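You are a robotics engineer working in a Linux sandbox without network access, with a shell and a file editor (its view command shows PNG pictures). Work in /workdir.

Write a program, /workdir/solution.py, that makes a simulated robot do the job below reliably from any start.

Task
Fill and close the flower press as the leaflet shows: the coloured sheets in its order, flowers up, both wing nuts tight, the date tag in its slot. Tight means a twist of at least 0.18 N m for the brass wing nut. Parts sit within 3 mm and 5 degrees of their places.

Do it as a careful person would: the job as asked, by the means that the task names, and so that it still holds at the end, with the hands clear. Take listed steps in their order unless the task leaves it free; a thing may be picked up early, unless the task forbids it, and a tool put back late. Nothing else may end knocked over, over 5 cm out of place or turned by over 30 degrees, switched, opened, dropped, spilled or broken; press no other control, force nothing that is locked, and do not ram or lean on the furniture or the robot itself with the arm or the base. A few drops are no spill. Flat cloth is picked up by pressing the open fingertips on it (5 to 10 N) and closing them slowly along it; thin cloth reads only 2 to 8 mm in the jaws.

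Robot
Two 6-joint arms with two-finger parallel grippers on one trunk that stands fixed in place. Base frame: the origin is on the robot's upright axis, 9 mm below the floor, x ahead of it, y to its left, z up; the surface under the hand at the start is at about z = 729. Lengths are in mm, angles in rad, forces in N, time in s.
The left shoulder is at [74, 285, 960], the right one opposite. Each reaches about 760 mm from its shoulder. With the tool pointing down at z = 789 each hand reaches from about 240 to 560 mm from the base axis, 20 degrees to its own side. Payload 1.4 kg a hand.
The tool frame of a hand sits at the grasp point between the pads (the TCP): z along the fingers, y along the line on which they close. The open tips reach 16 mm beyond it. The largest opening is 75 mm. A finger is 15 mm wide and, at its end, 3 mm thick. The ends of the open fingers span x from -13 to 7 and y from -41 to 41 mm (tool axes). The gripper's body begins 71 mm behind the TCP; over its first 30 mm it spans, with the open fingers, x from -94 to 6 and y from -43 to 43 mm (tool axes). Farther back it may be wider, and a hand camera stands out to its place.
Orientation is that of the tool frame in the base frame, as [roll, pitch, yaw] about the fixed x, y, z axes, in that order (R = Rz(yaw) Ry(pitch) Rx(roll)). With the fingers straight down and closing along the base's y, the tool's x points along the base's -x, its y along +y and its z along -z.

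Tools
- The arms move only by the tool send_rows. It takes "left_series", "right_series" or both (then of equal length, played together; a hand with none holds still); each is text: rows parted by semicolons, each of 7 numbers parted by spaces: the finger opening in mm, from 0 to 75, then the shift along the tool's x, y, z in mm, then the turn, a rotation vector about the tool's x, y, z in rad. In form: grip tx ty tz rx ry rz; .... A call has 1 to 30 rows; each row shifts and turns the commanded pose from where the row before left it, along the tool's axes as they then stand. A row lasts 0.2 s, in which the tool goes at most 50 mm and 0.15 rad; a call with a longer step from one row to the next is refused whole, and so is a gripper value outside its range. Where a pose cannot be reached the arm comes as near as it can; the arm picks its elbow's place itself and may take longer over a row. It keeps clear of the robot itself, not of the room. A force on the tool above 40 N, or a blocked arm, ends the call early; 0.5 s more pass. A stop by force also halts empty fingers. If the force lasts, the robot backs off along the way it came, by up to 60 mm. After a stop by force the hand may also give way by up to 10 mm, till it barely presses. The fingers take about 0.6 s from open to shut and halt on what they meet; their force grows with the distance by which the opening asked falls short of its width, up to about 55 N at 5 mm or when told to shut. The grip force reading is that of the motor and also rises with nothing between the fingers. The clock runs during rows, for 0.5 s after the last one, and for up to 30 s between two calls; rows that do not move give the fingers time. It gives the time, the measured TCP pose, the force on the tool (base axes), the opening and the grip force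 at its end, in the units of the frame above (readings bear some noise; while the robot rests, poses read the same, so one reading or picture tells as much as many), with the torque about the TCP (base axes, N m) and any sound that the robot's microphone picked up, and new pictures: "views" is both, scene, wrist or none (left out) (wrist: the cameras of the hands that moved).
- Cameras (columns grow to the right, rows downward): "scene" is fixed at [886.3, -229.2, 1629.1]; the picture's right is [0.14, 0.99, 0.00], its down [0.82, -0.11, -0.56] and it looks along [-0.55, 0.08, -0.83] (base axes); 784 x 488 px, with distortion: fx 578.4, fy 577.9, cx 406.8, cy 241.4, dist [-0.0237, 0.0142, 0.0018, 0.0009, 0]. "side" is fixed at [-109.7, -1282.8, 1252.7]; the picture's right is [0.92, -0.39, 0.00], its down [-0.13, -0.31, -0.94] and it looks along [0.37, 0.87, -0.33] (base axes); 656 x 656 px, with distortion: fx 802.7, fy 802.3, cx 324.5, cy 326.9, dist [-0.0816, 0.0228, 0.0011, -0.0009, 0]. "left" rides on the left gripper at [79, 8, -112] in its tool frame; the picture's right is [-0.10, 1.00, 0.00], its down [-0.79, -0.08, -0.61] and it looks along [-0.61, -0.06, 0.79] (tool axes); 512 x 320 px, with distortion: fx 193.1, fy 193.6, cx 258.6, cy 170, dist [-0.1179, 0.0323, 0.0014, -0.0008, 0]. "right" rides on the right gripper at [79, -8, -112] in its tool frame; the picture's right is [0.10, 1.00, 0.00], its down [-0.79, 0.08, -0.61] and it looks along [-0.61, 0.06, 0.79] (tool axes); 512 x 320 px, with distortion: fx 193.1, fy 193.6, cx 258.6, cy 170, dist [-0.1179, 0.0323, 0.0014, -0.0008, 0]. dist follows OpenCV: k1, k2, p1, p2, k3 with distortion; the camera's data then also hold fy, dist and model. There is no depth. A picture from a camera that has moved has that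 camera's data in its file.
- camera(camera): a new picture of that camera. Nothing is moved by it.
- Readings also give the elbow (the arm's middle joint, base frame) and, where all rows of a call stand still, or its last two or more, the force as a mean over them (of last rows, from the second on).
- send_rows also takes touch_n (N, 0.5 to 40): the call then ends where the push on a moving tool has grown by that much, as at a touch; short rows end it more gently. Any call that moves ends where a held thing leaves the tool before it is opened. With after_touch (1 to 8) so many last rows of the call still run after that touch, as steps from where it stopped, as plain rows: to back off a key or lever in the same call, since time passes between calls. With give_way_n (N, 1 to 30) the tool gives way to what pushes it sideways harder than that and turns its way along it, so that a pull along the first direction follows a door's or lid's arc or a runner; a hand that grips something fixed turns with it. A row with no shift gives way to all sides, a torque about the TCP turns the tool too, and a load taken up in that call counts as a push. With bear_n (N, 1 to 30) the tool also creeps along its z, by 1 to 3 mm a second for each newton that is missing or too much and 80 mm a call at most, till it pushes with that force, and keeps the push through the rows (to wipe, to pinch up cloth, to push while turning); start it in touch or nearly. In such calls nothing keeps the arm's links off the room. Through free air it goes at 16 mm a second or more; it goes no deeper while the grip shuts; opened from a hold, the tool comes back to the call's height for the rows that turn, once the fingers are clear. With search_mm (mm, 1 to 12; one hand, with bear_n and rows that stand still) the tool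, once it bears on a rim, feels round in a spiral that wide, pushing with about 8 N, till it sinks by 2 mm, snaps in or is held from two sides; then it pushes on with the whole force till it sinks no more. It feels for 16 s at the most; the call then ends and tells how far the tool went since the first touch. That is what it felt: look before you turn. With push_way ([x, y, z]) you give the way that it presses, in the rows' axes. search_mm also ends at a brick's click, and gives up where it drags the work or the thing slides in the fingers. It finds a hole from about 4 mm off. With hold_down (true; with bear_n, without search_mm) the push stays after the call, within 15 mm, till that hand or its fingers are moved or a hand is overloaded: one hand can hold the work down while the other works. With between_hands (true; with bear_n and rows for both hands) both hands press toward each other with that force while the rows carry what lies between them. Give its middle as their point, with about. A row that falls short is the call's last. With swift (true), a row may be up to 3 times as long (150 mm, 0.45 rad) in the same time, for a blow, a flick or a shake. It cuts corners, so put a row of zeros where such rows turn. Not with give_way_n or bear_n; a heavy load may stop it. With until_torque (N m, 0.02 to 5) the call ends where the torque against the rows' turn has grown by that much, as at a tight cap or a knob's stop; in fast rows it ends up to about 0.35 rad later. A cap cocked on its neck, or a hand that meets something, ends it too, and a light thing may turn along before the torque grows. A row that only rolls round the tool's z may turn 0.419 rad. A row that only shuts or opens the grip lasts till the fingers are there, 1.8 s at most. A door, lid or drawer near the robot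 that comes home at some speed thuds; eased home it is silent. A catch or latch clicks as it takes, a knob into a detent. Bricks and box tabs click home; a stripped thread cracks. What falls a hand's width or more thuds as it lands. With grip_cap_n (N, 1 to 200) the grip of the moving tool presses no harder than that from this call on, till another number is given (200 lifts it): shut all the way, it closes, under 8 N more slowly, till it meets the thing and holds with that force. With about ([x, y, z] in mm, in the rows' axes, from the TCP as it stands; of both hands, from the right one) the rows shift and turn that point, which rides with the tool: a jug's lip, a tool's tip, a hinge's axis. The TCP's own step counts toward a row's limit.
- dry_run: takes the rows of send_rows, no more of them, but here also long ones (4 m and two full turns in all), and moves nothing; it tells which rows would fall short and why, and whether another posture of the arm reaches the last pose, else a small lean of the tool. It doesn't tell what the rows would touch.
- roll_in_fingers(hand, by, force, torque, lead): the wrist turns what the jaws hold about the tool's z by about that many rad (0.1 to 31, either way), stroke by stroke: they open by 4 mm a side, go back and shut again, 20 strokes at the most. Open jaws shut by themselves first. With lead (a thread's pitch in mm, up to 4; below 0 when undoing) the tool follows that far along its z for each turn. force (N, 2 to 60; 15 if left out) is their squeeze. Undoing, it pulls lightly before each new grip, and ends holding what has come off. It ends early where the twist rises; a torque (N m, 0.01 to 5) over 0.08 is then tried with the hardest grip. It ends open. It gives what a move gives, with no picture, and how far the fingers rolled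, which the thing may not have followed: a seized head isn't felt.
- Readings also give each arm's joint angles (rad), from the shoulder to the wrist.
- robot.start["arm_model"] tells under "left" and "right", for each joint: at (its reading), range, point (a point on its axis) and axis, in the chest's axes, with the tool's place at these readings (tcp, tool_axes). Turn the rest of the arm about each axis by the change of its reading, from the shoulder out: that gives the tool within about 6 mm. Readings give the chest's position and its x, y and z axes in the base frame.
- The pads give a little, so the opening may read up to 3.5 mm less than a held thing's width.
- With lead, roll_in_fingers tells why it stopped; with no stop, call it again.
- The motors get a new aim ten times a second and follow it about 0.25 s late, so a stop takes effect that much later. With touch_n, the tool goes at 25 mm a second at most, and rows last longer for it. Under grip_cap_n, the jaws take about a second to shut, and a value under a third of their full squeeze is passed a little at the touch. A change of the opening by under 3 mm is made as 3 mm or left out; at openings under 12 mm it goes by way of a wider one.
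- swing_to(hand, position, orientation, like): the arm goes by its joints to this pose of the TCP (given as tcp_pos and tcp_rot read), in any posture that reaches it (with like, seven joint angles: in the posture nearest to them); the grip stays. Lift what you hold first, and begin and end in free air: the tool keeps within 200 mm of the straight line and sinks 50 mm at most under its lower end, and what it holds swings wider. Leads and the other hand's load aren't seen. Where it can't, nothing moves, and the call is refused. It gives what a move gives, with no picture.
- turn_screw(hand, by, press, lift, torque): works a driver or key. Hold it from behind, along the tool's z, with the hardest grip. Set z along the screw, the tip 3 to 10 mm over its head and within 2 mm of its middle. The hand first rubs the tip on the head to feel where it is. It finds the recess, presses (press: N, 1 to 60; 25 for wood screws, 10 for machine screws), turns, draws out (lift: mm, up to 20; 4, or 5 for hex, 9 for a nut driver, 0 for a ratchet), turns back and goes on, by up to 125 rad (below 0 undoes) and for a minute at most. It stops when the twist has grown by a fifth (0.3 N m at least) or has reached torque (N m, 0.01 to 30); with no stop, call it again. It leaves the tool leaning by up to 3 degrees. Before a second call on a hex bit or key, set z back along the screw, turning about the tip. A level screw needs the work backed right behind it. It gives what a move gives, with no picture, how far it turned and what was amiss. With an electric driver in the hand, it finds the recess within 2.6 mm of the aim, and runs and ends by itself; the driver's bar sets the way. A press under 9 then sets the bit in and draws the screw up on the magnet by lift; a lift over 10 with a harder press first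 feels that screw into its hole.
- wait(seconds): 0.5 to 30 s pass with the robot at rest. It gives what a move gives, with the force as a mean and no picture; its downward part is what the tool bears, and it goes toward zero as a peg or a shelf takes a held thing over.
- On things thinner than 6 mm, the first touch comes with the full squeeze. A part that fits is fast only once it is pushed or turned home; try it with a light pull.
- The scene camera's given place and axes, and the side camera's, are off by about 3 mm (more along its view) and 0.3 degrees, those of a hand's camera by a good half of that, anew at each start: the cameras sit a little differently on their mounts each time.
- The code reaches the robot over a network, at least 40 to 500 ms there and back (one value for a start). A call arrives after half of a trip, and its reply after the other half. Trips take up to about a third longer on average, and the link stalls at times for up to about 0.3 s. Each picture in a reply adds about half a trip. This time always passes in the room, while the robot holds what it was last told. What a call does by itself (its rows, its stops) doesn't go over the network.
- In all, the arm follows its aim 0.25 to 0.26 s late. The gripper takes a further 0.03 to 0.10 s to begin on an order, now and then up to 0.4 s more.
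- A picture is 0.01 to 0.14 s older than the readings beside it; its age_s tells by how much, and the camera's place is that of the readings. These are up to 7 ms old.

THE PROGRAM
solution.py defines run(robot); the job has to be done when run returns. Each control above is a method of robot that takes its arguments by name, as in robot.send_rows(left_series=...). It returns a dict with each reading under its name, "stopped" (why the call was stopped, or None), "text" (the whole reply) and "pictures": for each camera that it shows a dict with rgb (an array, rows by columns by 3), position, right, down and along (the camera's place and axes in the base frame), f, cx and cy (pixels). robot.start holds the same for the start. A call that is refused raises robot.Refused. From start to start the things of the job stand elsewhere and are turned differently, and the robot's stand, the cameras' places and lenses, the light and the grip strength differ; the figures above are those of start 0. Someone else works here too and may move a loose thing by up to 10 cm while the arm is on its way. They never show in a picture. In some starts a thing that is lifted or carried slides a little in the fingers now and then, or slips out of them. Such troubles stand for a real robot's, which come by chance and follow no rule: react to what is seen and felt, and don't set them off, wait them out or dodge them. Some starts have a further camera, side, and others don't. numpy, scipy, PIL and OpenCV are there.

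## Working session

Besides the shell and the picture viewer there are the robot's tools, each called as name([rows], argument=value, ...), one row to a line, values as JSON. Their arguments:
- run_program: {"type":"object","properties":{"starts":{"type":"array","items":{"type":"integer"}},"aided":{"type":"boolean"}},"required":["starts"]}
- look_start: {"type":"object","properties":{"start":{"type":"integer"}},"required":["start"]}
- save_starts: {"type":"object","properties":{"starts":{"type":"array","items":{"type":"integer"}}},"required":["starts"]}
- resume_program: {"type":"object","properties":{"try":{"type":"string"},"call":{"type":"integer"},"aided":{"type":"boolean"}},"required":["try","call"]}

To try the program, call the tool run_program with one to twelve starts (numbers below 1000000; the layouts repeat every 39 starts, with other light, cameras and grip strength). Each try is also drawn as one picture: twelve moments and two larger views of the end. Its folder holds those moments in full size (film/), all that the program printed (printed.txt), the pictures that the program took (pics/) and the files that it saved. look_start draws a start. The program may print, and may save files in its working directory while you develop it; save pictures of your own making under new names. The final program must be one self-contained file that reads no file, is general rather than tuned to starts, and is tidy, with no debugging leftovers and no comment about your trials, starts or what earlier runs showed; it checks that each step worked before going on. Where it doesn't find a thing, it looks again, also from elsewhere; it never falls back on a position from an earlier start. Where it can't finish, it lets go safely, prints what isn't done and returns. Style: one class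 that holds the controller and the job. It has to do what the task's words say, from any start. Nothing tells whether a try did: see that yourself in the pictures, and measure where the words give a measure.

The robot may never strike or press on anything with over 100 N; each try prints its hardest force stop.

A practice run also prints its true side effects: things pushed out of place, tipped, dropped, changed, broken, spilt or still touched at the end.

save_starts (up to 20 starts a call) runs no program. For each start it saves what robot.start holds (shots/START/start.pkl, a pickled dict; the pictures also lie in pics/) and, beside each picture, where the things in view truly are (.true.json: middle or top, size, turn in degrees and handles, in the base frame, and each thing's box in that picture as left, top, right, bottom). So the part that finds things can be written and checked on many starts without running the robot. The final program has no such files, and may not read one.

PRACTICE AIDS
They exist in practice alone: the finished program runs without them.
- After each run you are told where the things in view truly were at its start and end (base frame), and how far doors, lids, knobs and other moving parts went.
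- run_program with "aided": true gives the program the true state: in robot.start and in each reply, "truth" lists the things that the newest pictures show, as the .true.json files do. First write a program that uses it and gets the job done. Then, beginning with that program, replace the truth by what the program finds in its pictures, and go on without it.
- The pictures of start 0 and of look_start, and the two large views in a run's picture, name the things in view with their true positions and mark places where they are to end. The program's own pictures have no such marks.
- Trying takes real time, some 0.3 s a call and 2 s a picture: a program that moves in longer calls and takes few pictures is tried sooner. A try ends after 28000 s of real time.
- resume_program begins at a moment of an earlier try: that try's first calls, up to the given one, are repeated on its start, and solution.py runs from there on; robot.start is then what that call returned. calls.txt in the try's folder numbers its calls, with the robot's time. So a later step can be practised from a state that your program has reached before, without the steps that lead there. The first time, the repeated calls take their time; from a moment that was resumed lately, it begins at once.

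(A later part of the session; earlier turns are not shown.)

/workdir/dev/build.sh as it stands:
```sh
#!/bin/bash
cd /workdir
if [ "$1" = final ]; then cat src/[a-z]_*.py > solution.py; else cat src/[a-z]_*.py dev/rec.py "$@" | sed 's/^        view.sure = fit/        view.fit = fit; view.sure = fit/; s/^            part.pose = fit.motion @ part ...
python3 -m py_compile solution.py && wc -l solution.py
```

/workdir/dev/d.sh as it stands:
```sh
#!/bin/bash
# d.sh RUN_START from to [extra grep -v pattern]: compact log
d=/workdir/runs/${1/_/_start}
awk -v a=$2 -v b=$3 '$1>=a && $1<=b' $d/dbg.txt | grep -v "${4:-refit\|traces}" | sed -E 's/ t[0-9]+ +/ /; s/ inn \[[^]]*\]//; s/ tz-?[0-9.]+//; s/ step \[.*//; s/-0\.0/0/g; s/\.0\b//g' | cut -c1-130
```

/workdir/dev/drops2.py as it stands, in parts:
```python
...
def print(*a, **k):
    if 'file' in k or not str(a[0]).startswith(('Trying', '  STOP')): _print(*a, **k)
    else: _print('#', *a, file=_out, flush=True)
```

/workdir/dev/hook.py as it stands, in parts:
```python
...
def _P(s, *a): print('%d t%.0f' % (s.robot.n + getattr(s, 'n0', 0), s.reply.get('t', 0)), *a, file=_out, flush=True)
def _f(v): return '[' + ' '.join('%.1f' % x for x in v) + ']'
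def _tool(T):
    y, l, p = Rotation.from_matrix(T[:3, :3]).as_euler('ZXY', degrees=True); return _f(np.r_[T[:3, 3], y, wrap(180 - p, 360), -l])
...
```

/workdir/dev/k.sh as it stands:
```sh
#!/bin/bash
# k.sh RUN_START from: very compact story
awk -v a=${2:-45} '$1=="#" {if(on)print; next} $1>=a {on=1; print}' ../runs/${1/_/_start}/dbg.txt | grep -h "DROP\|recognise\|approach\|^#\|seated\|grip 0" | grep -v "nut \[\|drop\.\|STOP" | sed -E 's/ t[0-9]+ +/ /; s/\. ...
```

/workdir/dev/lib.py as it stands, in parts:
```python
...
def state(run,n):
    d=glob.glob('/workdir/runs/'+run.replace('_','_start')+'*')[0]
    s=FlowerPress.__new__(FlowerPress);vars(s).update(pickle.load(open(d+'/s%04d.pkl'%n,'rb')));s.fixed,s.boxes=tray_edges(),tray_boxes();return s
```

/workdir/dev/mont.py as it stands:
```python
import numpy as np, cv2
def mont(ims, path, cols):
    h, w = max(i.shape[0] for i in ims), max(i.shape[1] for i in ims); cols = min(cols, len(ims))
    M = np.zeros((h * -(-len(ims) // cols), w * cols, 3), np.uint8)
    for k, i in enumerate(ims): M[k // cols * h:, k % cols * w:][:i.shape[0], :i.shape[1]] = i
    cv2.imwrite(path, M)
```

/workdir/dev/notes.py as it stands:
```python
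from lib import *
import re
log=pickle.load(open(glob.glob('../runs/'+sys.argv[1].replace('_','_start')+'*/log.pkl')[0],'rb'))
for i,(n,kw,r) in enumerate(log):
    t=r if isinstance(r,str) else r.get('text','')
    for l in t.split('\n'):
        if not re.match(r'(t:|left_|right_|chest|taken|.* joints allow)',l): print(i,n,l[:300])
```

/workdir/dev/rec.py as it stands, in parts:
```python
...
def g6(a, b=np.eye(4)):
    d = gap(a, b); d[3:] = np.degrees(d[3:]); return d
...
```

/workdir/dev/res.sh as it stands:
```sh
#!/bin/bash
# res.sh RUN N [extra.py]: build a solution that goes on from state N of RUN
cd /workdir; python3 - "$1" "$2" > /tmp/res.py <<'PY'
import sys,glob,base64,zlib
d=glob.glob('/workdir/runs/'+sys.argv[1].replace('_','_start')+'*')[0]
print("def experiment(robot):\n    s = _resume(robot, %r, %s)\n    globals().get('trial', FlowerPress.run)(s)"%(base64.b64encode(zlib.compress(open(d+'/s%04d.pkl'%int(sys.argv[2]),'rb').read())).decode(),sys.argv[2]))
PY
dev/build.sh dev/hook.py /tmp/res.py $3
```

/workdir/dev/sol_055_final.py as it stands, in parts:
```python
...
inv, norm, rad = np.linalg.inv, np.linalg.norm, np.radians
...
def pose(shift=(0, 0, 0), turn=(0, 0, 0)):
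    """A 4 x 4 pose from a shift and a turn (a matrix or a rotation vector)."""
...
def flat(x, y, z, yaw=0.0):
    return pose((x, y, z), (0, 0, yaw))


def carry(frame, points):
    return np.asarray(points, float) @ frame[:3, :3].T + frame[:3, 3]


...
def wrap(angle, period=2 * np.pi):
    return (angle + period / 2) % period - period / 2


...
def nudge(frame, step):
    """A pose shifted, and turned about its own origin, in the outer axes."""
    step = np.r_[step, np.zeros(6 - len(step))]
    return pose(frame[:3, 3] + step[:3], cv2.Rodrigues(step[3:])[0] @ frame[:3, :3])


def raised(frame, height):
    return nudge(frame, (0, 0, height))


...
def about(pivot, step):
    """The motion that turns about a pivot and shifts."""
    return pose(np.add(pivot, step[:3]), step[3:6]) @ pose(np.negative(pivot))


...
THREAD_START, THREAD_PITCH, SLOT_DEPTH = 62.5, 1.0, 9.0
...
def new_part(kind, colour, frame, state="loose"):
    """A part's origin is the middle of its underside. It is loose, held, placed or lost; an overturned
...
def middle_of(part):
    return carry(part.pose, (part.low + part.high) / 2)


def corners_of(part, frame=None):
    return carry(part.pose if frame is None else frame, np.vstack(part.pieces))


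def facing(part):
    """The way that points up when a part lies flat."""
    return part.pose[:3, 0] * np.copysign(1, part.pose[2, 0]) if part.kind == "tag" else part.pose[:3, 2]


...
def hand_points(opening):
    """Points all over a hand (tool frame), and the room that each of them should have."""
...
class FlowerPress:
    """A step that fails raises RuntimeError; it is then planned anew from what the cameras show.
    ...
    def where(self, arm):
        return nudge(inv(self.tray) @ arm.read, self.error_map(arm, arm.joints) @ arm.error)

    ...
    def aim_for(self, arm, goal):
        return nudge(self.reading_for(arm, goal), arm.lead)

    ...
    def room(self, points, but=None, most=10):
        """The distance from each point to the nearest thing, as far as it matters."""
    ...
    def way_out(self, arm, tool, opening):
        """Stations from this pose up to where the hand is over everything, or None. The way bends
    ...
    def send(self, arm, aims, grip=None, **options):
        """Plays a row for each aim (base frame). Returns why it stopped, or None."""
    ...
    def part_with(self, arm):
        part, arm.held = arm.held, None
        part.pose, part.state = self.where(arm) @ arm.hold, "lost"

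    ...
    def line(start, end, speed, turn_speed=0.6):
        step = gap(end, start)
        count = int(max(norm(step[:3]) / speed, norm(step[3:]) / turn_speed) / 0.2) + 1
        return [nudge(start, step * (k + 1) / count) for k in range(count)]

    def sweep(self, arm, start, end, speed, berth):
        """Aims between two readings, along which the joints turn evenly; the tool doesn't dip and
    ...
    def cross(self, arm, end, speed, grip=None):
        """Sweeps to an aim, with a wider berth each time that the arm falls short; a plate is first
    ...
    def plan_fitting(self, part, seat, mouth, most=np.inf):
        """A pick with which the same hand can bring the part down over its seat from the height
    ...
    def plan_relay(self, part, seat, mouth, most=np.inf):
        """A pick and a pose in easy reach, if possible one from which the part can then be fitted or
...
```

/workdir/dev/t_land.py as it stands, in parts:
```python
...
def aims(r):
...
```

View /workdir/v/m.png

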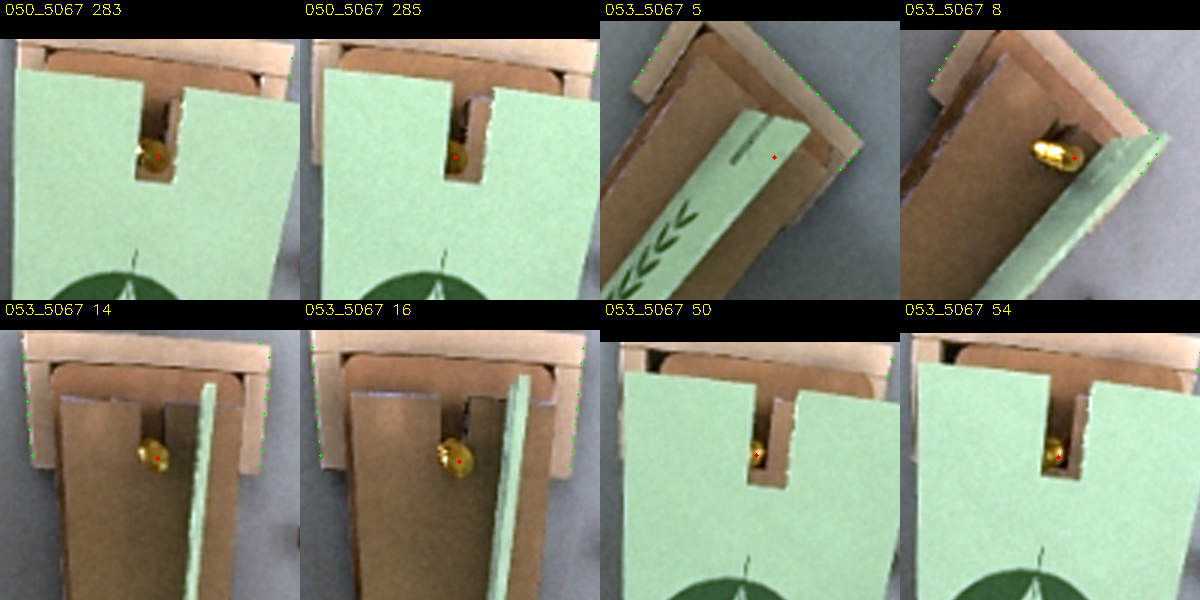

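```bash
cd /workdir/dev; cat > pm.py <<'E'
import sys,glob,os,cv2,numpy as np
from mont import mont
d='/workdir/runs/'+sys.argv[1].replace('_','_start');ims=[]
C=[int(l.split()[0]) for l in open(d+'/calls.txt') if 'camera' in l]
F=sorted(glob.glob(d+'/pics/*.png'),key=lambda f:int(os.path.basename(f).split('_')[0]))
for n in sys.argv[2:]:
    im=cv2.imread(F[C.index(int(n))-len(C)]);im=np.clip(im*(100/im.mean()),0,255).astype(np.uint8)[:260,96:416].copy()
    cv2.putText(im,n,(4,14),0,.5,(0,255,255),1);ims.append(im)
mont(ims,'/workdir/v/m2.png',4)
E
python3 pm.py 055_5076 861 877 884 891 895 913 915 930 942 947 957 1037
```

```text
(no output)
```

View /workdir/v/m2.png

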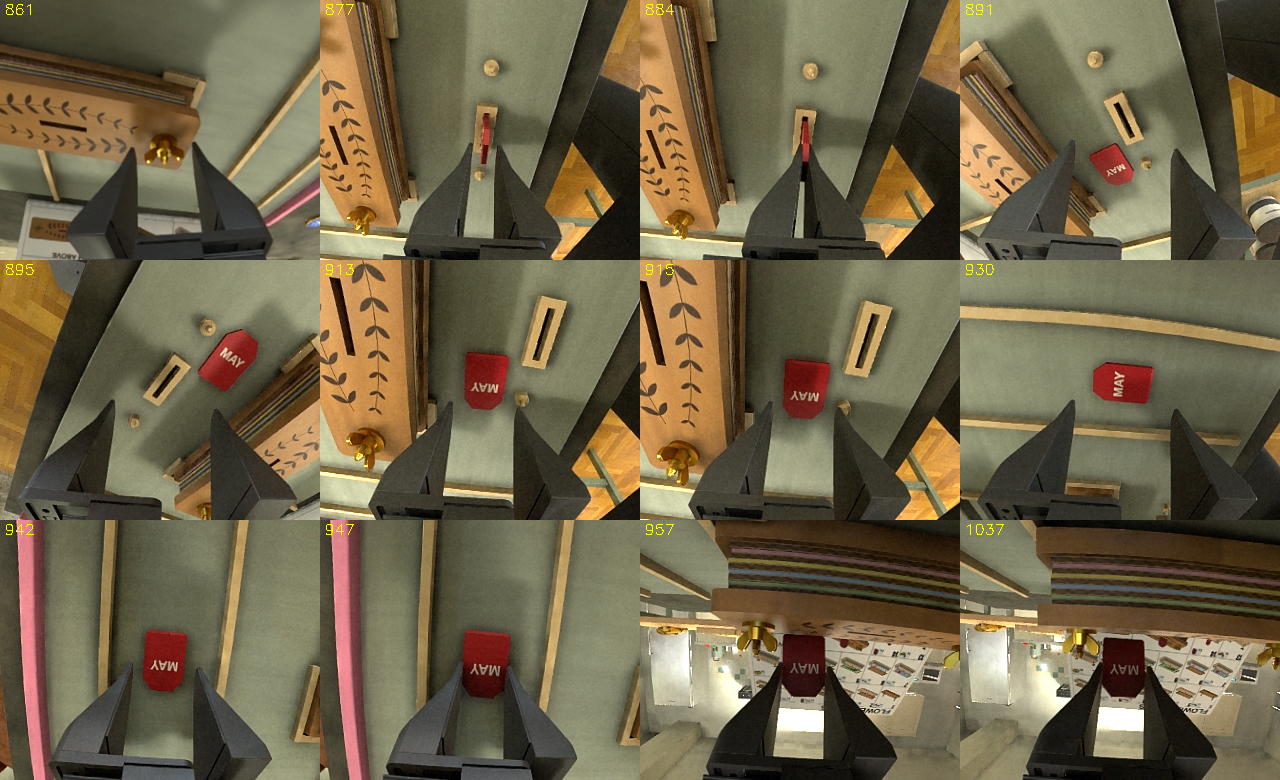

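```bash
cd /workdir/dev; grep -n "def state" -A8 lib.py | cut -c1-200; head -5 lib.py | cut -c1-200; for d in ../runs/050_start* ../runs/049_start* ; do n=$(grep "===== tag" $d/dbg.txt 2>/dev/null| head -1 | cut -d' ' -f1); [ -n "$n" ] && echo -n "${d##*/}:$n "; done; echo; nproc
```

```text
11:def state(run,n):
12-    d=glob.glob('/workdir/runs/'+run.replace('_','_start')+'*')[0]
13-    s=FlowerPress.__new__(FlowerPress);vars(s).update(pickle.load(open(d+'/s%04d.pkl'%n,'rb')));s.fixed,s.boxes=tray_edges(),tray_boxes();return s
import glob,pickle,json,sys,os
_src=''.join(open(f).read() for f in sorted(glob.glob('/workdir/src/[a-y]_*.py'))).replace('part.pose = fit.motion @ part.pose','part.pose = fit.motion @ part.pose; part.fit = fit');open('/workdir/dev
exec(compile(_src,'/workdir/dev/_all.py','exec'))
np.set_printoptions(precision=2,suppress=True,linewidth=200)
def tcp(r,h): return pose(r[h+'_tcp_pos'],Rotation.from_euler('xyz',r[h+'_tcp_rot']).as_matrix())
050_start5061:772 050_start5065:865 050_start5066:769 050_start5068:906 050_start5069:852 050_start5100:787 050_start5102:830 049_start5049:754 049_start5050:836 049_start5060:893 049_start5062:871 049_start5063:741 049_start5064:858 049_start5078:888 
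2
```

```bash
cd /workdir/dev; cat > t_flat.py <<'E'
from lib import *
import time
R='050_5061:772 050_5065:865 050_5066:769 050_5068:906 050_5069:852 050_5100:787 050_5102:830 049_5049:754 049_5050:836 049_5060:893 049_5062:871 049_5063:741 049_5064:858 049_5078:888'.split()
def ang(T):
    y,l,p=Rotation.from_matrix(T[:3,:3]).as_euler('ZXY',degrees=True);return np.r_[T[:3,3],y,wrap(180-p,360),-l].round().astype(int).tolist()
def path(s,arm,a,b,op,part):
    A=s.way_out(arm,a,op);B=s.way_out(arm,b,op)
    if not A or not B: return 'none'
    W=[a]+A;W=[t for p,q in zip(W,W[1:]) for t in s.line(p,q,50)][2:]
    S=[inv(s.tray)@t for t in s.sweep(arm,s.tray@A[2],s.tray@B[2],150,10)]
    D=B[:0:-1]+[b];D=[t for p,q in zip(D,D[1:]) for t in s.line(p,q,50)]
    return [round(min(s.room(carry(t,hand_points(round(op))[0]),part,40).min() for t in X)) for X in (W,S,D)]
for r in R[int(sys.argv[1])::int(sys.argv[2])]:
    run,n=r.split(':');s=state(run,int(n))
    for p in s.parts: vars(p).update({**vars(p),**vars(new_part(p.kind,p.colour,p.pose,p.state))})
    tag=s.parts[1];seat=flat(0,0,s.stack_top-SLOT_DEPTH);rng=np.random.default_rng(int(n))
    tag.pose=flat(-75,rng.uniform(-40,40),2,rng.uniform(0,6.3))@pose(turn=(0,np.pi/2,0))@pose((0,0,-25));tag.mishaps=1
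    t=time.time();out=[]
    for k in range(3):
        plan=s.plan_fitting(tag,seat,s.stack_top)
        if plan: out.append(('fit',plan.arm.name[0],ang(tag.pose@plan.grasp)[3:],ang(plan.over@inv(plan.hold)),path(s,plan.arm,tag.pose@plan.grasp,raised(plan.over@inv(plan.hold),14),34,tag)));break
        d=s.plan_relay(tag,seat,s.stack_top)
        if not d: out.append('NO');break
        out.append('relay');tag.pose=raised(d.over,-1.5)
        lv=about(middle_of(tag),np.r_[0,0,0,np.cross(facing(tag),(0,0,1))])@tag.pose;tag.pose=raised(lv,-corners_of(tag,lv)[:,2].min())
    print(run,s.tray[:2,3].round(),*out,'%.0fs'%(time.time()-t),flush=True)
E
(timeout 550 python3 t_flat.py 0 2 & timeout 550 python3 t_flat.py 1 2; wait) 2>&1 | cut -c1-200
```

```text
050_5065 [431.  -4.] relay ('fit', 'l', [0, -24, 0], [-14, 0, 91, 0, 66, 0], [29, 35, 39]) 1s
050_5068 [436. -19.] relay ('fit', 'l', [-120, -24, 0], [-14, 0, 91, 0, 66, 0], [29, 28, 39]) 3s
050_5100 [345. -94.] relay relay relay 201s
049_5049 [462. -49.] relay ('fit', 'r', [-120, -24, 0], [-14, 0, 91, 0, 66, 0], [20, 25, 39]) 2s
049_5060 [460. -24.] relay ('fit', 'l', [0, -24, 0], [-14, 0, 91, 0, 66, 0], [20, 27, 39]) 1s
049_5063 [345. -90.] NO 4s
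049_5078 [425. -54.] relay ('fit', 'l', [-150, -24, 0], [-14, 0, 91, 0, 66, 0], [20, 21, 39]) 2s
050_5061 [349. -90.] relay relay relay 279s
050_5066 [ 445. -140.] relay ('fit', 'l', [0, -24, 0], [-14, 0, 91, 0, 66, 0], [20, 24, 39]) 1s
050_5069 [443.  -2.] relay ('fit', 'l', [0, -24, 0], [-14, 0, 91, 0, 66, 0], [20, 39, 39]) 1s
050_5102 [452.  -2.] relay ('fit', 'l', [-120, -24, 0], [-14, 0, 91, 0, 66, 0], [29, 28, 39]) 2s
049_5050 [ 476. -123.] relay ('fit', 'r', [-120, -24, 0], [-14, 0, 91, 0, 66, 0], [29, 25, 39]) 2s
049_5062 [479.  12.] relay ('fit', 'r', [120, -24, 0], [-14, 0, 91, 0, 66, 0], [29, 24, 39]) 3s
049_5064 [428. -34.] relay ('fit', 'l', [0, -24, 0], [-14, 0, 91, 0, 66, 0], [20, 29, 39]) 1s
```

```bash
cd /workdir/dev; sed -n 947,954p ../runs/055_start5076/calls.txt | tr '\n' ';'; python3 pm.py 055_5076 923 953 955 1049; python3 - <<'E'
import cv2,numpy as np
a=cv2.imread('/workdir/v/m2.png');ims=[]
for f in ('09_1771s','11_2480s'):
    im=cv2.imread('/workdir/runs/055_start5076/film/%s.png'%f);h,w=im.shape[:2]
    c=im[int(.42*h):int(.66*h),int(.40*w):int(.67*w)];ims.append(cv2.resize(np.clip(c*1.8,0,255).astype(np.uint8),(640,350),interpolation=cv2.INTER_CUBIC))
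cv2.imwrite('/workdir/v/m3.png',np.vstack([a,np.hstack(ims)]))
E
```

```text
947 1871.0 s camera;948 1872.4 s send_rows;949 1875.7 s send_rows;950 1876.7 s swing_to;951 1877.8 s send_rows;952 1880.9 s send_rows;953 1881.1 s camera;954 1883.8 s send_rows;
```

View /workdir/v/m3.png

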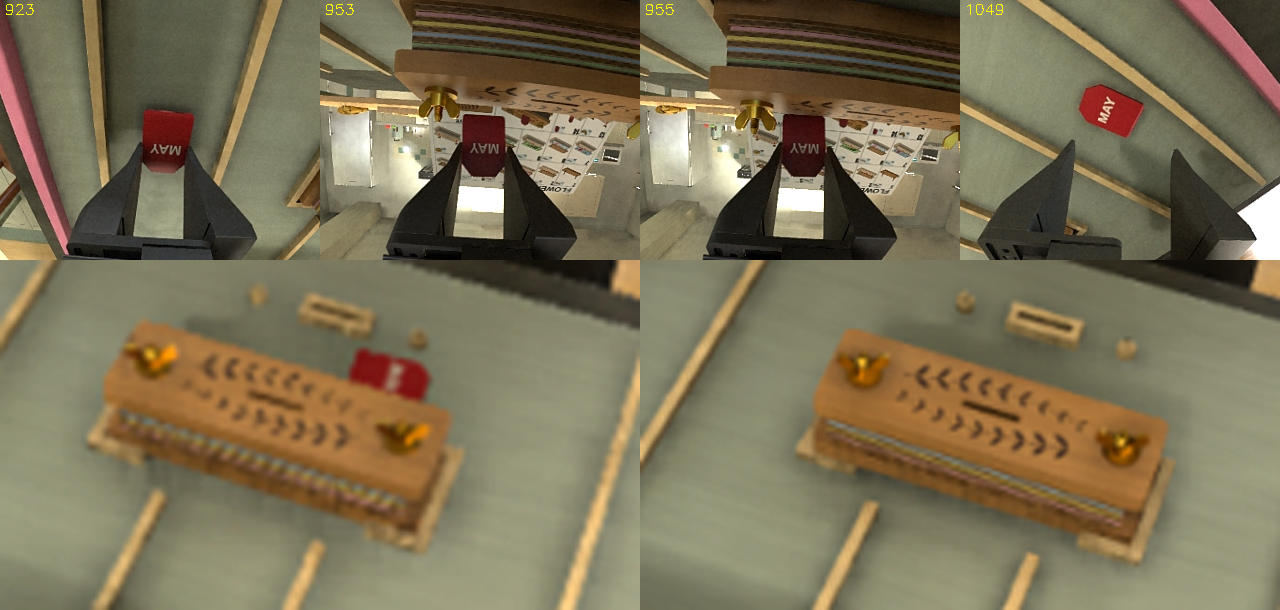

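```bash
cd /workdir; cat > dev/drops3.py <<'E'

_go, _step = FlowerPress.go, FlowerPress.do_step
def _dropping(s, arm, aims, grip=None, **options):
    if s.robot.n > getattr(s, 'limit', 1e9): s.limit = 1e9; raise LookupError('budget')
    p = arm.held
    if p and p.kind == 'tag' and len(aims) > 15 and not getattr(p, 'dropped', 0):
        p.dropped = 1
        _go(s, arm, s.line(arm.aim, s.aim_for(arm, nudge(s.where(arm), (-72 - s.where(arm)[0, 3], 30, -50))), 100))
        _P(s, 'DROP', p.name, _f(g6(s.where(arm) @ arm.hold)))
        s.part_with(arm); s.send(arm, [arm.aim] * 2, 30); s.send(arm, [arm.aim] * 2, 10); arm.adrift = True
        raise RuntimeError('drop')
    try: return _go(s, arm, aims, grip, **options)
    finally:
        if p and getattr(p, 'dropped', 0): _P(s, ' went', len(aims), _tool(s.where(arm)), 'for', _tool(inv(s.tray) @ aims[-1]), 'OOR' * ('out of reach' in s.reply['text']))
def _each(s, name, y):
    if name == 'tag': s.limit = s.robot.n + 160
    if name not in ('washer', 'nut'): _step(s, name, y)
FlowerPress.go, FlowerPress.do_step = _dropping, _each
_print = print
def print(*a, **k):
    if 'file' in k or not str(a[0]).startswith(('Trying', '  STOP')): _print(*a, **k)
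    else: _print('#', *a, file=_out, flush=True)
E
dev/build.sh dev/hook.py dev/drops3.py
```

```text
2019 solution.py
```

run_program(starts=[1059,1056,1062,1053,1054])

```text
start 1059: the program ran to its end; ended at 720 s after 397 calls; force stops 0; side effects: none; picture: runs/056_start1059/film.png
truly, at the start (base frame, mm): corrugated spacer middle [260.0, 209.0, 743.0], turned -84.0 degrees; daisy blotter sheet middle [487.0, -261.0, 742.0], turned -84.0 degrees; corrugated spacer middle [350.0, 218.0, 743.0], turned -84.0 degrees; violet blotter sheet middle [308.0, -278.0, 742.0], turned -84.0 degrees; corrugated spacer middle [439.0, 227.0, 743.0], turned -84.0 degrees; poppy blotter sheet middle [577.0, -252.0, 742.0], turned -84.0 degrees; corrugated spacer middle [529.0, 236.0, 743.0], turned -84.0 degrees; fern blotter sheet middle [398.0, -269.0, 742.0], turned -84.0 degrees; corrugated spacer middle [491.0, -14.0, 743.0], turned -84.0 degrees; flower press top middle [573.0, -6.0, 747.0], turned -84.0 degrees; brass washer middle [289.0, 21.0, 741.0], turned -84.0 degrees; brass washer middle [299.0, -88.0, 741.0], turned -84.0 degrees; date tag middle [294.0, -34.0, 756.0], turned -84.0 degrees; brass wing nut middle [189.0, 123.0, 729.0], turned -178.0 degrees; brass wing nut middle [225.0, 39.0, 738.0], turned -42.0 degrees; flower press base middle [407.0, -22.0, 768.0], turned -84.0 degrees
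truly, at the end (base frame, mm): corrugated spacer middle [405.0, -22.0, 746.0], turned -84.0 degrees; daisy blotter sheet middle [406.0, -22.0, 749.0], turned -84.0 degrees; corrugated spacer middle [406.0, -22.0, 752.0], turned -84.0 degrees; violet blotter sheet middle [406.0, -23.0, 755.0], turned -84.0 degrees; corrugated spacer middle [406.0, -22.0, 758.0], turned -84.0 degrees; poppy blotter sheet middle [407.0, -23.0, 761.0], turned -84.0 degrees; corrugated spacer middle [407.0, -23.0, 770.0], turned -84.0 degrees; fern blotter sheet middle [406.0, -23.0, 767.0], turned -84.0 degrees; corrugated spacer middle [406.0, -23.0, 764.0], turned 96.0 degrees; flower press top middle [406.0, -23.0, 778.0], turned -85.0 degrees; brass washer middle [289.0, 21.0, 741.0], turned -84.0 degrees; brass washer middle [299.0, -88.0, 741.0], turned -84.0 degrees; date tag middle [406.0, -23.0, 800.0], turned -85.0 degrees; brass wing nut middle [189.0, 123.0, 729.0], turned -178.0 degrees; brass wing nut middle [225.0, 39.0, 738.0], turned -42.0 degrees; badge press lever middle [275.0, 512.0, 1069.0], turned to -0.0 degrees (shut 0.0, open 70.0)
truly, parts that move: badge press lever turns from 0 (shut) to 70 (open) degrees: -0 at the start, -0 to -0 on the way, -0 at the end
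calls 397 real 1044 s, of it robot 1026 s

start 1056: the program ran to its end; ended at 680 s after 371 calls; force stops 0; side effects: none; picture: runs/056_start1056/film.png
truly, at the start (base frame, mm): corrugated spacer middle [254.0, 209.0, 736.0], turned -85.0 degrees; daisy blotter sheet middle [476.0, -263.0, 735.0], turned -85.0 degrees; corrugated spacer middle [344.0, 217.0, 736.0], turned -85.0 degrees; violet blotter sheet middle [297.0, -279.0, 735.0], turned -85.0 degrees; corrugated spacer middle [433.0, 225.0, 736.0], turned -85.0 degrees; poppy blotter sheet middle [566.0, -255.0, 735.0], turned -85.0 degrees; corrugated spacer middle [523.0, 233.0, 736.0], turned -85.0 degrees; fern blotter sheet middle [386.0, -271.0, 735.0], turned -85.0 degrees; corrugated spacer middle [483.0, -17.0, 736.0], turned -85.0 degrees; flower press top middle [564.0, -10.0, 740.0], turned -85.0 degrees; brass washer middle [281.0, 21.0, 735.0], turned -85.0 degrees; brass washer middle [290.0, -89.0, 735.0], turned -85.0 degrees; date tag middle [285.0, -34.0, 749.0], turned -85.0 degrees; brass wing nut middle [214.0, -81.0, 724.0], turned 49.0 degrees; brass wing nut middle [334.0, -61.0, 732.0], turned 117.0 degrees; flower press base middle [398.0, -24.0, 761.0], turned -85.0 degrees
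truly, at the end (base frame, mm): corrugated spacer middle [397.0, -24.0, 740.0], turned -85.0 degrees; daisy blotter sheet middle [398.0, -24.0, 743.0], turned -85.0 degrees; corrugated spacer middle [398.0, -25.0, 746.0], turned -85.0 degrees; violet blotter sheet middle [398.0, -24.0, 749.0], turned -85.0 degrees; corrugated spacer middle [398.0, -25.0, 752.0], turned -85.0 degrees; poppy blotter sheet middle [398.0, -24.0, 755.0], turned -85.0 degrees; corrugated spacer middle [398.0, -24.0, 763.0], turned -85.0 degrees; fern blotter sheet middle [398.0, -24.0, 760.0], turned -85.0 degrees; corrugated spacer middle [397.0, -25.0, 758.0], turned 95.0 degrees; flower press top middle [398.0, -23.0, 771.0], turned -85.0 degrees; brass washer middle [281.0, 21.0, 735.0], turned -85.0 degrees; brass washer middle [290.0, -89.0, 735.0], turned -85.0 degrees; date tag middle [398.0, -23.0, 793.0], turned -85.0 degrees; brass wing nut middle [214.0, -81.0, 724.0], turned 49.0 degrees; brass wing nut middle [334.0, -61.0, 732.0], turned 117.0 degrees; badge press lever middle [273.0, 512.0, 1063.0], turned to -0.0 degrees (shut 0.0, open 70.0)
truly, parts that move: badge press lever turns from 0 (shut) to 70 (open) degrees: -0 at the start, -0 to -0 on the way, -0 at the end; badge press ram slides from 0 (shut) to 52 (open) mm: -0 at the start, -0 to -0 on the way, -0 at the end
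calls 371 real 957 s, of it robot 938 s

start 1062: the program ran to its end; ended at 861 s after 463 calls; force stops 0; side effects: none; picture: runs/056_start1062/film.png
truly, at the start (base frame, mm): corrugated spacer middle [310.0, 235.0, 739.0], turned -93.0 degrees; daisy blotter sheet middle [467.0, -263.0, 738.0], turned -93.0 degrees; corrugated spacer middle [399.0, 231.0, 739.0], turned -93.0 degrees; violet blotter sheet middle [287.0, -254.0, 738.0], turned -93.0 degrees; corrugated spacer middle [489.0, 227.0, 739.0], turned -93.0 degrees; poppy blotter sheet middle [557.0, -267.0, 738.0], turned -93.0 degrees; corrugated spacer middle [579.0, 223.0, 739.0], turned -93.0 degrees; fern blotter sheet middle [377.0, -259.0, 738.0], turned -93.0 degrees; corrugated spacer middle [506.0, -19.0, 739.0], turned -93.0 degrees; flower press top middle [588.0, -23.0, 743.0], turned -93.0 degrees; brass washer middle [311.0, 45.0, 738.0], turned -93.0 degrees; brass washer middle [306.0, -65.0, 738.0], turned -93.0 degrees; date tag middle [308.0, -10.0, 752.0], turned -93.0 degrees; brass wing nut middle [236.0, 135.0, 724.0], turned 83.0 degrees; brass wing nut middle [263.0, -101.0, 735.0], turned 169.0 degrees; flower press base middle [421.0, -15.0, 765.0], turned -93.0 degrees
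truly, at the end (base frame, mm): corrugated spacer middle [420.0, -14.0, 743.0], turned -93.0 degrees; daisy blotter sheet middle [420.0, -15.0, 746.0], turned -92.0 degrees; corrugated spacer middle [421.0, -16.0, 749.0], turned -92.0 degrees; violet blotter sheet middle [421.0, -15.0, 752.0], turned -93.0 degrees; corrugated spacer middle [420.0, -15.0, 755.0], turned -93.0 degrees; poppy blotter sheet middle [420.0, -15.0, 758.0], turned -93.0 degrees; corrugated spacer middle [421.0, -15.0, 767.0], turned -93.0 degrees; fern blotter sheet middle [421.0, -15.0, 764.0], turned -92.0 degrees; corrugated spacer middle [420.0, -15.0, 761.0], turned -93.0 degrees; flower press top middle [420.0, -15.0, 775.0], turned -92.0 degrees; brass washer middle [311.0, 45.0, 738.0], turned -93.0 degrees; brass washer middle [306.0, -65.0, 738.0], turned -93.0 degrees; date tag middle [419.0, -15.0, 797.0], turned -92.0 degrees; brass wing nut middle [236.0, 135.0, 724.0], turned 83.0 degrees; brass wing nut middle [263.0, -101.0, 735.0], turned 169.0 degrees; badge press lever middle [368.0, 533.0, 1066.0], turned to -0.0 degrees (shut 0.0, open 70.0)
truly, parts that move: badge press lever turns from 0 (shut) to 70 (open) degrees: -0 at the start, -0 to -0 on the way, -0 at the end
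calls 463 real 1231 s, of it robot 1209 s

start 1053: the program ran to its end; ended at 763 s after 390 calls; force stops 0; side effects: none; picture: runs/056_start1053/film.png
truly, at the start (base frame, mm): corrugated spacer middle [305.0, 81.0, 734.0], turned -94.0 degrees; daisy blotter sheet middle [447.0, -421.0, 733.0], turned -94.0 degrees; corrugated spacer middle [395.0, 74.0, 734.0], turned -94.0 degrees; violet blotter sheet middle [268.0, -408.0, 733.0], turned -94.0 degrees; corrugated spacer middle [484.0, 67.0, 734.0], turned -94.0 degrees; poppy blotter sheet middle [537.0, -428.0, 733.0], turned -94.0 degrees; corrugated spacer middle [574.0, 60.0, 734.0], turned -94.0 degrees; fern blotter sheet middle [357.0, -415.0, 733.0], turned -94.0 degrees; corrugated spacer middle [494.0, -179.0, 734.0], turned -94.0 degrees; flower press top middle [576.0, -186.0, 738.0], turned -94.0 degrees; brass washer middle [301.0, -109.0, 732.0], turned -94.0 degrees; brass washer middle [292.0, -219.0, 732.0], turned -94.0 degrees; date tag middle [296.0, -164.0, 747.0], turned -94.0 degrees; brass wing nut middle [338.0, -287.0, 729.0], turned -44.0 degrees; brass wing nut middle [350.0, -165.0, 729.0], turned -20.0 degrees; flower press base middle [409.0, -173.0, 759.0], turned -94.0 degrees
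truly, at the end (base frame, mm): corrugated spacer middle [408.0, -174.0, 738.0], turned -95.0 degrees; daisy blotter sheet middle [409.0, -173.0, 741.0], turned -94.0 degrees; corrugated spacer middle [408.0, -173.0, 744.0], turned -94.0 degrees; violet blotter sheet middle [409.0, -173.0, 747.0], turned -94.0 degrees; corrugated spacer middle [408.0, -173.0, 749.0], turned -94.0 degrees; poppy blotter sheet middle [409.0, -173.0, 752.0], turned -94.0 degrees; corrugated spacer middle [409.0, -173.0, 761.0], turned -94.0 degrees; fern blotter sheet middle [408.0, -173.0, 758.0], turned -94.0 degrees; corrugated spacer middle [409.0, -173.0, 755.0], turned -94.0 degrees; flower press top middle [409.0, -172.0, 769.0], turned -94.0 degrees; brass washer middle [301.0, -109.0, 732.0], turned -94.0 degrees; brass washer middle [292.0, -219.0, 732.0], turned -94.0 degrees; date tag middle [409.0, -172.0, 791.0], turned -94.0 degrees; brass wing nut middle [338.0, -287.0, 729.0], turned -44.0 degrees; brass wing nut middle [350.0, -165.0, 729.0], turned -20.0 degrees; badge press lever middle [373.0, 376.0, 1060.0], turned to -0.0 degrees (shut 0.0, open 70.0)
truly, parts that move: badge press lever turns from 0 (shut) to 70 (open) degrees: -0 at the start, -0 to -0 on the way, -0 at the end
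calls 390 real 1067 s, of it robot 1049 s

start 1054: the program ran to its end; ended at 847 s after 498 calls; force stops 0; side effects: none; picture: runs/056_start1054/film.png
truly, at the start (base frame, mm): corrugated spacer middle [374.0, 250.0, 739.0], turned -89.0 degrees; daisy blotter sheet middle [563.0, -237.0, 738.0], turned -89.0 degrees; corrugated spacer middle [464.0, 251.0, 739.0], turned -89.0 degrees; violet blotter sheet middle [383.0, -240.0, 738.0], turned -89.0 degrees; corrugated spacer middle [554.0, 253.0, 739.0], turned -89.0 degrees; poppy blotter sheet middle [653.0, -235.0, 738.0], turned -89.0 degrees; corrugated spacer middle [644.0, 255.0, 739.0], turned -89.0 degrees; fern blotter sheet middle [473.0, -239.0, 738.0], turned -89.0 degrees; corrugated spacer middle [587.0, 8.0, 739.0], turned -89.0 degrees; flower press top middle [669.0, 10.0, 743.0], turned -89.0 degrees; brass washer middle [388.0, 60.0, 738.0], turned -89.0 degrees; brass washer middle [390.0, -50.0, 738.0], turned -89.0 degrees; date tag middle [389.0, 5.0, 752.0], turned -89.0 degrees; brass wing nut middle [316.0, 13.0, 730.0], turned 3.0 degrees; brass wing nut middle [346.0, -48.0, 735.0], turned -123.0 degrees; flower press base middle [502.0, 7.0, 764.0], turned -89.0 degrees
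truly, at the end (base frame, mm): corrugated spacer middle [502.0, 7.0, 743.0], turned -89.0 degrees; daisy blotter sheet middle [501.0, 7.0, 746.0], turned -89.0 degrees; corrugated spacer middle [501.0, 7.0, 749.0], turned -89.0 degrees; violet blotter sheet middle [502.0, 7.0, 752.0], turned -89.0 degrees; corrugated spacer middle [502.0, 7.0, 755.0], turned -89.0 degrees; poppy blotter sheet middle [501.0, 8.0, 758.0], turned -89.0 degrees; corrugated spacer middle [502.0, 7.0, 766.0], turned -89.0 degrees; fern blotter sheet middle [502.0, 7.0, 764.0], turned -89.0 degrees; corrugated spacer middle [502.0, 7.0, 761.0], turned -89.0 degrees; flower press top middle [501.0, 7.0, 774.0], turned -89.0 degrees; brass washer middle [388.0, 60.0, 738.0], turned -89.0 degrees; brass washer middle [390.0, -50.0, 738.0], turned -89.0 degrees; date tag middle [500.0, 6.0, 796.0], turned -89.0 degrees; brass wing nut middle [316.0, 13.0, 730.0], turned 3.0 degrees; brass wing nut middle [346.0, -48.0, 735.0], turned -123.0 degrees; badge press lever middle [414.0, 550.0, 1066.0], turned to -0.0 degrees (shut 0.0, open 70.0)
truly, parts that move: badge press lever turns from 0 (shut) to 70 (open) degrees: -0 at the start, -0 to -0 on the way, -0 at the end; badge press ram slides from 0 (shut) to 52 (open) mm: -0 at the start, -0 to -0 on the way, -0 at the end
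calls 498 real 1140 s, of it robot 1113 s
```

```bash
cd /workdir/dev; for s in 1059 1056 1062 1053 1054; do n=$(grep "===== tag" ../runs/056_start$s/dbg.txt | head -1 | cut -d' ' -f1); echo "-- $s"; ./k.sh 056_$s $n | cut -c1-700; grep -c OOR ../runs/056_start$s/dbg.txt; done
```

```text
-- 1059
353 seated True [0 0 41 0 0 0]; 353 Ar tag [-113 -2 46 90 0 0] 18 ; 364 g3; 394 + tag [-1 0 42 0 0 0] 
0
-- 1056
334 seated True [0 0 41 0 0 0]; 334 Ar tag [-113 -2 46 90 0 0] 18 ; 342 g3; 368 + tag [0 0 42 0 0 0] 
0
-- 1062
422 seated True [0 0 41 0 0 0]; 422 Ar tag [-113 -2 46 90 0 0] 18 ; 430 g3; 460 + tag [0 0 43 0 -3 0] 
0
-- 1053
349 seated True [0 0 41 0 0 0]; 349 Ar tag [-113 -2 46 90 0 0] 18 ; 359 g3; 387 + tag [0 0 43 0 0 0] 
0
-- 1054
451 seated True [-1 0 41 0 0 0]; 451 Ar tag [-113 -3 47 90 24 0] 18 ; 462 g3; 495 + tag [-2 0 43 0 0 0] 
0
```

```bash
cd /workdir; dev/d.sh 056_1062 430 452 | grep -v shift | cut -c1-100; sed -i 's/len(aims) > 15 and not/s.where(arm)[2, 3] > 120 and not/' dev/drops3.py; dev/res.sh 056_1059 353 dev/drops3.py
```

```text
430 grip 0 3.2 36.7
431 look r [-113.1 -2.3 45.6 90.3 0 0] n154 0.97 o3.2 F [3.2 3.6 3.6]
433 look r [-112.4 -1.7 62.6 90.4 0.2 0] n185 0.98 o3.2 F [-0.9 -0.9 -0.7]
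433 insert [0 -2.6 99.2 90 0 0]
437 look r [2.5 0.4 112.4 90.1 0.4 0.5] n269 0.96 o3.2 F [-4.5 -4.4 0.3]
439 look r [-2.7 -5.1 103.8 90.3 -0.4 -0.4] n273 0.96 o3.2 F [-5 -3.7 0.7]
441 look r [-1.8 -2.7 103.9 90.2 0 -0.1] n266 0.96 o3.2 F [0.2 0.2 1.2]
443 look r [-0.6 -2.4 104.4 90 0 -0.2] n268 0.97 o3.2 F [-0.6 -0.1 1.8]
443 sink tag 8.5 [-0.5 0 5.5 -0.6 0 5.7]
445 look r [0.1 -2.5 91.6 90.1 0 -0.4] n249 0.96 o3.2 F [-1.8 0.7 2.8]
445 sunk True [0 -0.3 -7.4 0 -0.3 -7.1] F [-1.8 0.7 2.8]
446 pre-open [0 -2.9 90.8 90.1 -0.2 -0.3] F [-0.2 1.3 6.3] T [0.03 0.   0.  ]
447 grip 18 18.2 0
448 ===== tag
448 find tag
452 look r [9.7 -7.2 104 -30.1 0.2 0.1] n330 0.96 o75 F [-2.1 -0.1 0.9]
2022 solution.py
```

resume_program(try="056_start1059", call=353)

```text
start 1059: the program ran to its end; ended at 975 s after 159 calls; force stops 0; side effects: none; picture: runs/057_start1059/film.png
truly, at the start (base frame, mm): corrugated spacer middle [260.0, 209.0, 743.0], turned -84.0 degrees; daisy blotter sheet middle [487.0, -261.0, 742.0], turned -84.0 degrees; corrugated spacer middle [350.0, 218.0, 743.0], turned -84.0 degrees; violet blotter sheet middle [308.0, -278.0, 742.0], turned -84.0 degrees; corrugated spacer middle [439.0, 227.0, 743.0], turned -84.0 degrees; poppy blotter sheet middle [577.0, -252.0, 742.0], turned -84.0 degrees; corrugated spacer middle [529.0, 236.0, 743.0], turned -84.0 degrees; fern blotter sheet middle [398.0, -269.0, 742.0], turned -84.0 degrees; corrugated spacer middle [491.0, -14.0, 743.0], turned -84.0 degrees; flower press top middle [573.0, -6.0, 747.0], turned -84.0 degrees; brass washer middle [289.0, 21.0, 741.0], turned -84.0 degrees; brass washer middle [299.0, -88.0, 741.0], turned -84.0 degrees; date tag middle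 [294.0, -34.0, 756.0], turned -84.0 degrees; brass wing nut middle [189.0, 123.0, 729.0], turned -178.0 degrees; brass wing nut middle [225.0, 39.0, 738.0], turned -42.0 degrees; flower press base middle [407.0, -22.0, 768.0], turned -84.0 degrees
truly, at the end (base frame, mm): corrugated spacer middle [405.0, -22.0, 746.0], turned -84.0 degrees; daisy blotter sheet middle [406.0, -22.0, 749.0], turned -84.0 degrees; corrugated spacer middle [406.0, -22.0, 752.0], turned -84.0 degrees; violet blotter sheet middle [406.0, -23.0, 755.0], turned -84.0 degrees; corrugated spacer middle [406.0, -22.0, 758.0], turned -84.0 degrees; poppy blotter sheet middle [407.0, -23.0, 761.0], turned -84.0 degrees; corrugated spacer middle [407.0, -23.0, 770.0], turned -84.0 degrees; fern blotter sheet middle [406.0, -23.0, 767.0], turned -84.0 degrees; corrugated spacer middle [406.0, -23.0, 764.0], turned 96.0 degrees; flower press top middle [406.0, -23.0, 778.0], turned -85.0 degrees; brass washer middle [289.0, 21.0, 741.0], turned -84.0 degrees; brass washer middle [299.0, -88.0, 741.0], turned -84.0 degrees; date tag middle [406.0, -23.0, 800.0], turned -85.0 degrees; brass wing nut middle [189.0, 123.0, 729.0], turned -178.0 degrees; brass wing nut middle [225.0, 39.0, 738.0], turned -42.0 degrees; badge press lever middle [275.0, 512.0, 1069.0], turned to -0.0 degrees (shut 0.0, open 70.0)
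truly, parts that move: badge press lever turns from 0 (shut) to 70 (open) degrees: -0 at the start, -0 to -0 on the way, -0 at the end
calls 159 real 446 s, of it robot 424 s
```

```bash
cd /workdir/dev; ./k.sh 057_1059 0 | cut -c1-900; n=$(grep " insert \[" ../runs/057_start1059/dbg.txt | sed -n 2p | cut -d' ' -f1); ./d.sh 057_1059 $n $((n+14)) | grep -v shift | cut -c1-110; grep -c OOR ../runs/057_start1059/dbg.txt
```

```text
0 Ar tag [-113 -2 46 90 0 0] 18 ; 11 g3; 16 DROP tag [-74 31 48 0 0 0]; 31 + tag [-73 48 17 -90 0 0] ; 31 Ar tag [-73 85 23 90 0 0] 18 ; 39 g3; 60 + tag [-35 -245 17 -69 69 -69] ; 60 Ar tag [1 -245 22 0 0 0] 18 ; 68 g3; 89 + tag [-40 -244 17 -70 69 -68] ; 89 Ar tag [-2 -244 23 0 12 0] 18 ; 99 g3; 116 + tag [-51 -113 17 -29 112 -109] ; 120 -; 120 Ar tag [-33 -146 23 -60 -24 0] 18 ; 128 g3; 156 + tag [0 0 42 0 0 0] 
131 look r [-33.7 -147.4 37.9 -60.5 -23.8 -0.2] n200 0.93 o3 F [1.9 -0.4 -3]
131 insert [0 -6.5 90.3 90 67.2 0]
132 went 6 [-30.2 -147.4 142.7 -60.6 -23.5 -0.9] for [-31.3 -143.7 152.9 -60.1 -27.1 1.5] 
133 went 21 [-2.6 -8 143.5 89.1 66.6 -2] for [8 -5.3 144.9 90.2 68 -2.1] 
134 went 12 [0.2 -6.1 103.9 89.9 67.2 -0.5] for [8.1 -5 101.7 90.2 67.9 -2.1] 
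135 look r [0.6 -4 104.8 89.6 67.2 -0.6] n174 0.81 o3 F [0 0.2 1.9]
136 went 9 [-1.1 -6.4 96.1 89.6 67.2 0.1] for [7.1 -6.8 92.9 90.2 68 -1.5] 
137 look r [-0.4 -5.2 95.9 89.4 67.2 0.2] n104 0.72 o3 F [0.5 0.1 2.4]
138 went 9 [-0.9 -6.8 95.4 89.6 67 0] for [6.7 -7.9 93.3 90.3 68.1 -1.7] 
139 look r [-0.5 -6.1 95.5 89.4 67 0] n105 0.72 o3 F [-1.8 0.2 1.2]
139 sink tag 8.5 [0.4 0.4 4.3 0.3 0.4 3.7]
140 went 13 [-1.1 -6.5 83.5 89.6 67.1 0.2] for [6.7 -7.8 80.5 90.3 68.1 -1.7] 
141 look r [-0.3 -6.4 84.4 89.6 67.3 0.1] n66 0.76 o3 F [0.1 -0.3 1.8]
141 sunk True [0.6 0.3 -6.6 0.6 0.3 -7.3] F [0.1 -0.3 1.8]
142 went 4 [-0.7 -6.8 83 89.7 67.3 0.1] for [6.7 -7.8 78.5 90.3 68.1 -1.7] 
142 pre-open [-0.7 -6.8 83 89.7 67.3 0.1] F [0.2 -0.2 2.5] T [07  0.07 07]
143 grip 18 18.2 0.1
144 ===== tag
144 find tag
0
```

```bash
cd /workdir; grep -n -i "reach" dev/notes.py | cut -c1-200 | head; cat > solution.py <<'E'
def run(robot):
    show = lambda r: print(r["right_tcp_pos"], r["right_tcp_rot"], r["right_joint angles"], r["stopped"], [l[:420] for l in r["text"].split("\n") if "reach" in l or "row" in l])
    r = robot.start; show(r)
    r = robot.send_rows(right_series="0 0 0 0 0 0 0; 0 0 0 0 0 0 0"); show(r)
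    try:
        r = robot.swing_to(hand="right", position=list(map(float, r["right_tcp_pos"])), orientation=list(map(float, r["right_tcp_rot"])), like=list(map(float, r["right_joint angles"]))); show(r)
    except robot.Refused as e: print("refused", str(e)[:300])
E
```

```text
(no output)
```

resume_program(try="055_start5076", call=948)

```text
start 5076: the program ran to its end; ended at 1875 s after 2 calls; force stops 0; side effects: press tag is still touched; picture: runs/058_start5076/film.png
truly, at the start (base frame, mm): corrugated spacer middle [260.0, 209.0, 751.0], turned -84.0 degrees; daisy blotter sheet middle [487.0, -261.0, 750.0], turned -84.0 degrees; corrugated spacer middle [350.0, 218.0, 751.0], turned -84.0 degrees; violet blotter sheet middle [308.0, -278.0, 750.0], turned -84.0 degrees; corrugated spacer middle [439.0, 227.0, 751.0], turned -84.0 degrees; poppy blotter sheet middle [577.0, -252.0, 750.0], turned -84.0 degrees; corrugated spacer middle [529.0, 236.0, 751.0], turned -84.0 degrees; fern blotter sheet middle [398.0, -269.0, 750.0], turned -84.0 degrees; corrugated spacer middle [491.0, -14.0, 751.0], turned -84.0 degrees; flower press top middle [573.0, -6.0, 755.0], turned -84.0 degrees; brass washer middle [289.0, 21.0, 749.0], turned -84.0 degrees; brass washer middle [299.0, -88.0, 749.0], turned -84.0 degrees; date tag middle [294.0, -34.0, 764.0], turned -84.0 degrees; brass wing nut middle [189.0, 123.0, 737.0], turned -178.0 degrees; brass wing nut middle [225.0, 39.0, 746.0], turned -42.0 degrees; flower press base middle [407.0, -22.0, 776.0], turned -84.0 degrees
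truly, at the end (base frame, mm): corrugated spacer middle [406.0, -23.0, 755.0], turned -85.0 degrees; daisy blotter sheet middle [407.0, -22.0, 758.0], turned -85.0 degrees; corrugated spacer middle [407.0, -22.0, 761.0], turned -84.0 degrees; violet blotter sheet middle [406.0, -23.0, 764.0], turned -85.0 degrees; corrugated spacer middle [406.0, -23.0, 767.0], turned -85.0 degrees; poppy blotter sheet middle [406.0, -22.0, 770.0], turned -84.0 degrees; corrugated spacer middle [406.0, -22.0, 778.0], turned -84.0 degrees; fern blotter sheet middle [406.0, -22.0, 775.0], turned -84.0 degrees; corrugated spacer middle [406.0, -22.0, 772.0], turned 95.0 degrees; flower press top middle [406.0, -22.0, 786.0], turned -85.0 degrees; brass washer middle [399.0, 56.0, 794.0], turned -93.0 degrees; brass washer middle [414.0, -99.0, 794.0], turned 119.0 degrees; date tag middle [403.0, -271.0, 776.0], turned -85.0 degrees; brass wing nut middle [399.0, 56.0, 803.0], turned 111.0 degrees; brass wing nut middle [414.0, -100.0, 803.0], turned -65.0 degrees; flower press base middle [407.0, -22.0, 776.0], turned -85.0 degrees
truly, parts that move: badge press lever turns from 0 (shut) to 70 (open) degrees: -0 at the start, -0 to -0 on the way, -0 at the end
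[414.6, -269.4, 798.4] [3.114, -0.478, -3.03] [0.084, 1.173, 0.0, 0.922, 1.525, 1.557, -0.026] None ['right hand out of reach, approached as far as the arm can: row 3 (row 3: joint 4 at its end (1 is at the shoulder); short by 14.0 mm and 0.0 rad)']
[414.6, -269.4, 798.4] [3.114, -0.478, -3.03] [0.084, 1.173, 0.0, 0.922, 1.525, 1.557, -0.026] None []
[414.7, -269.7, 798.1] [3.115, -0.478, -3.03] [0.082, 1.175, 0.0, 0.92, 1.525, 1.559, -0.026] None []
```

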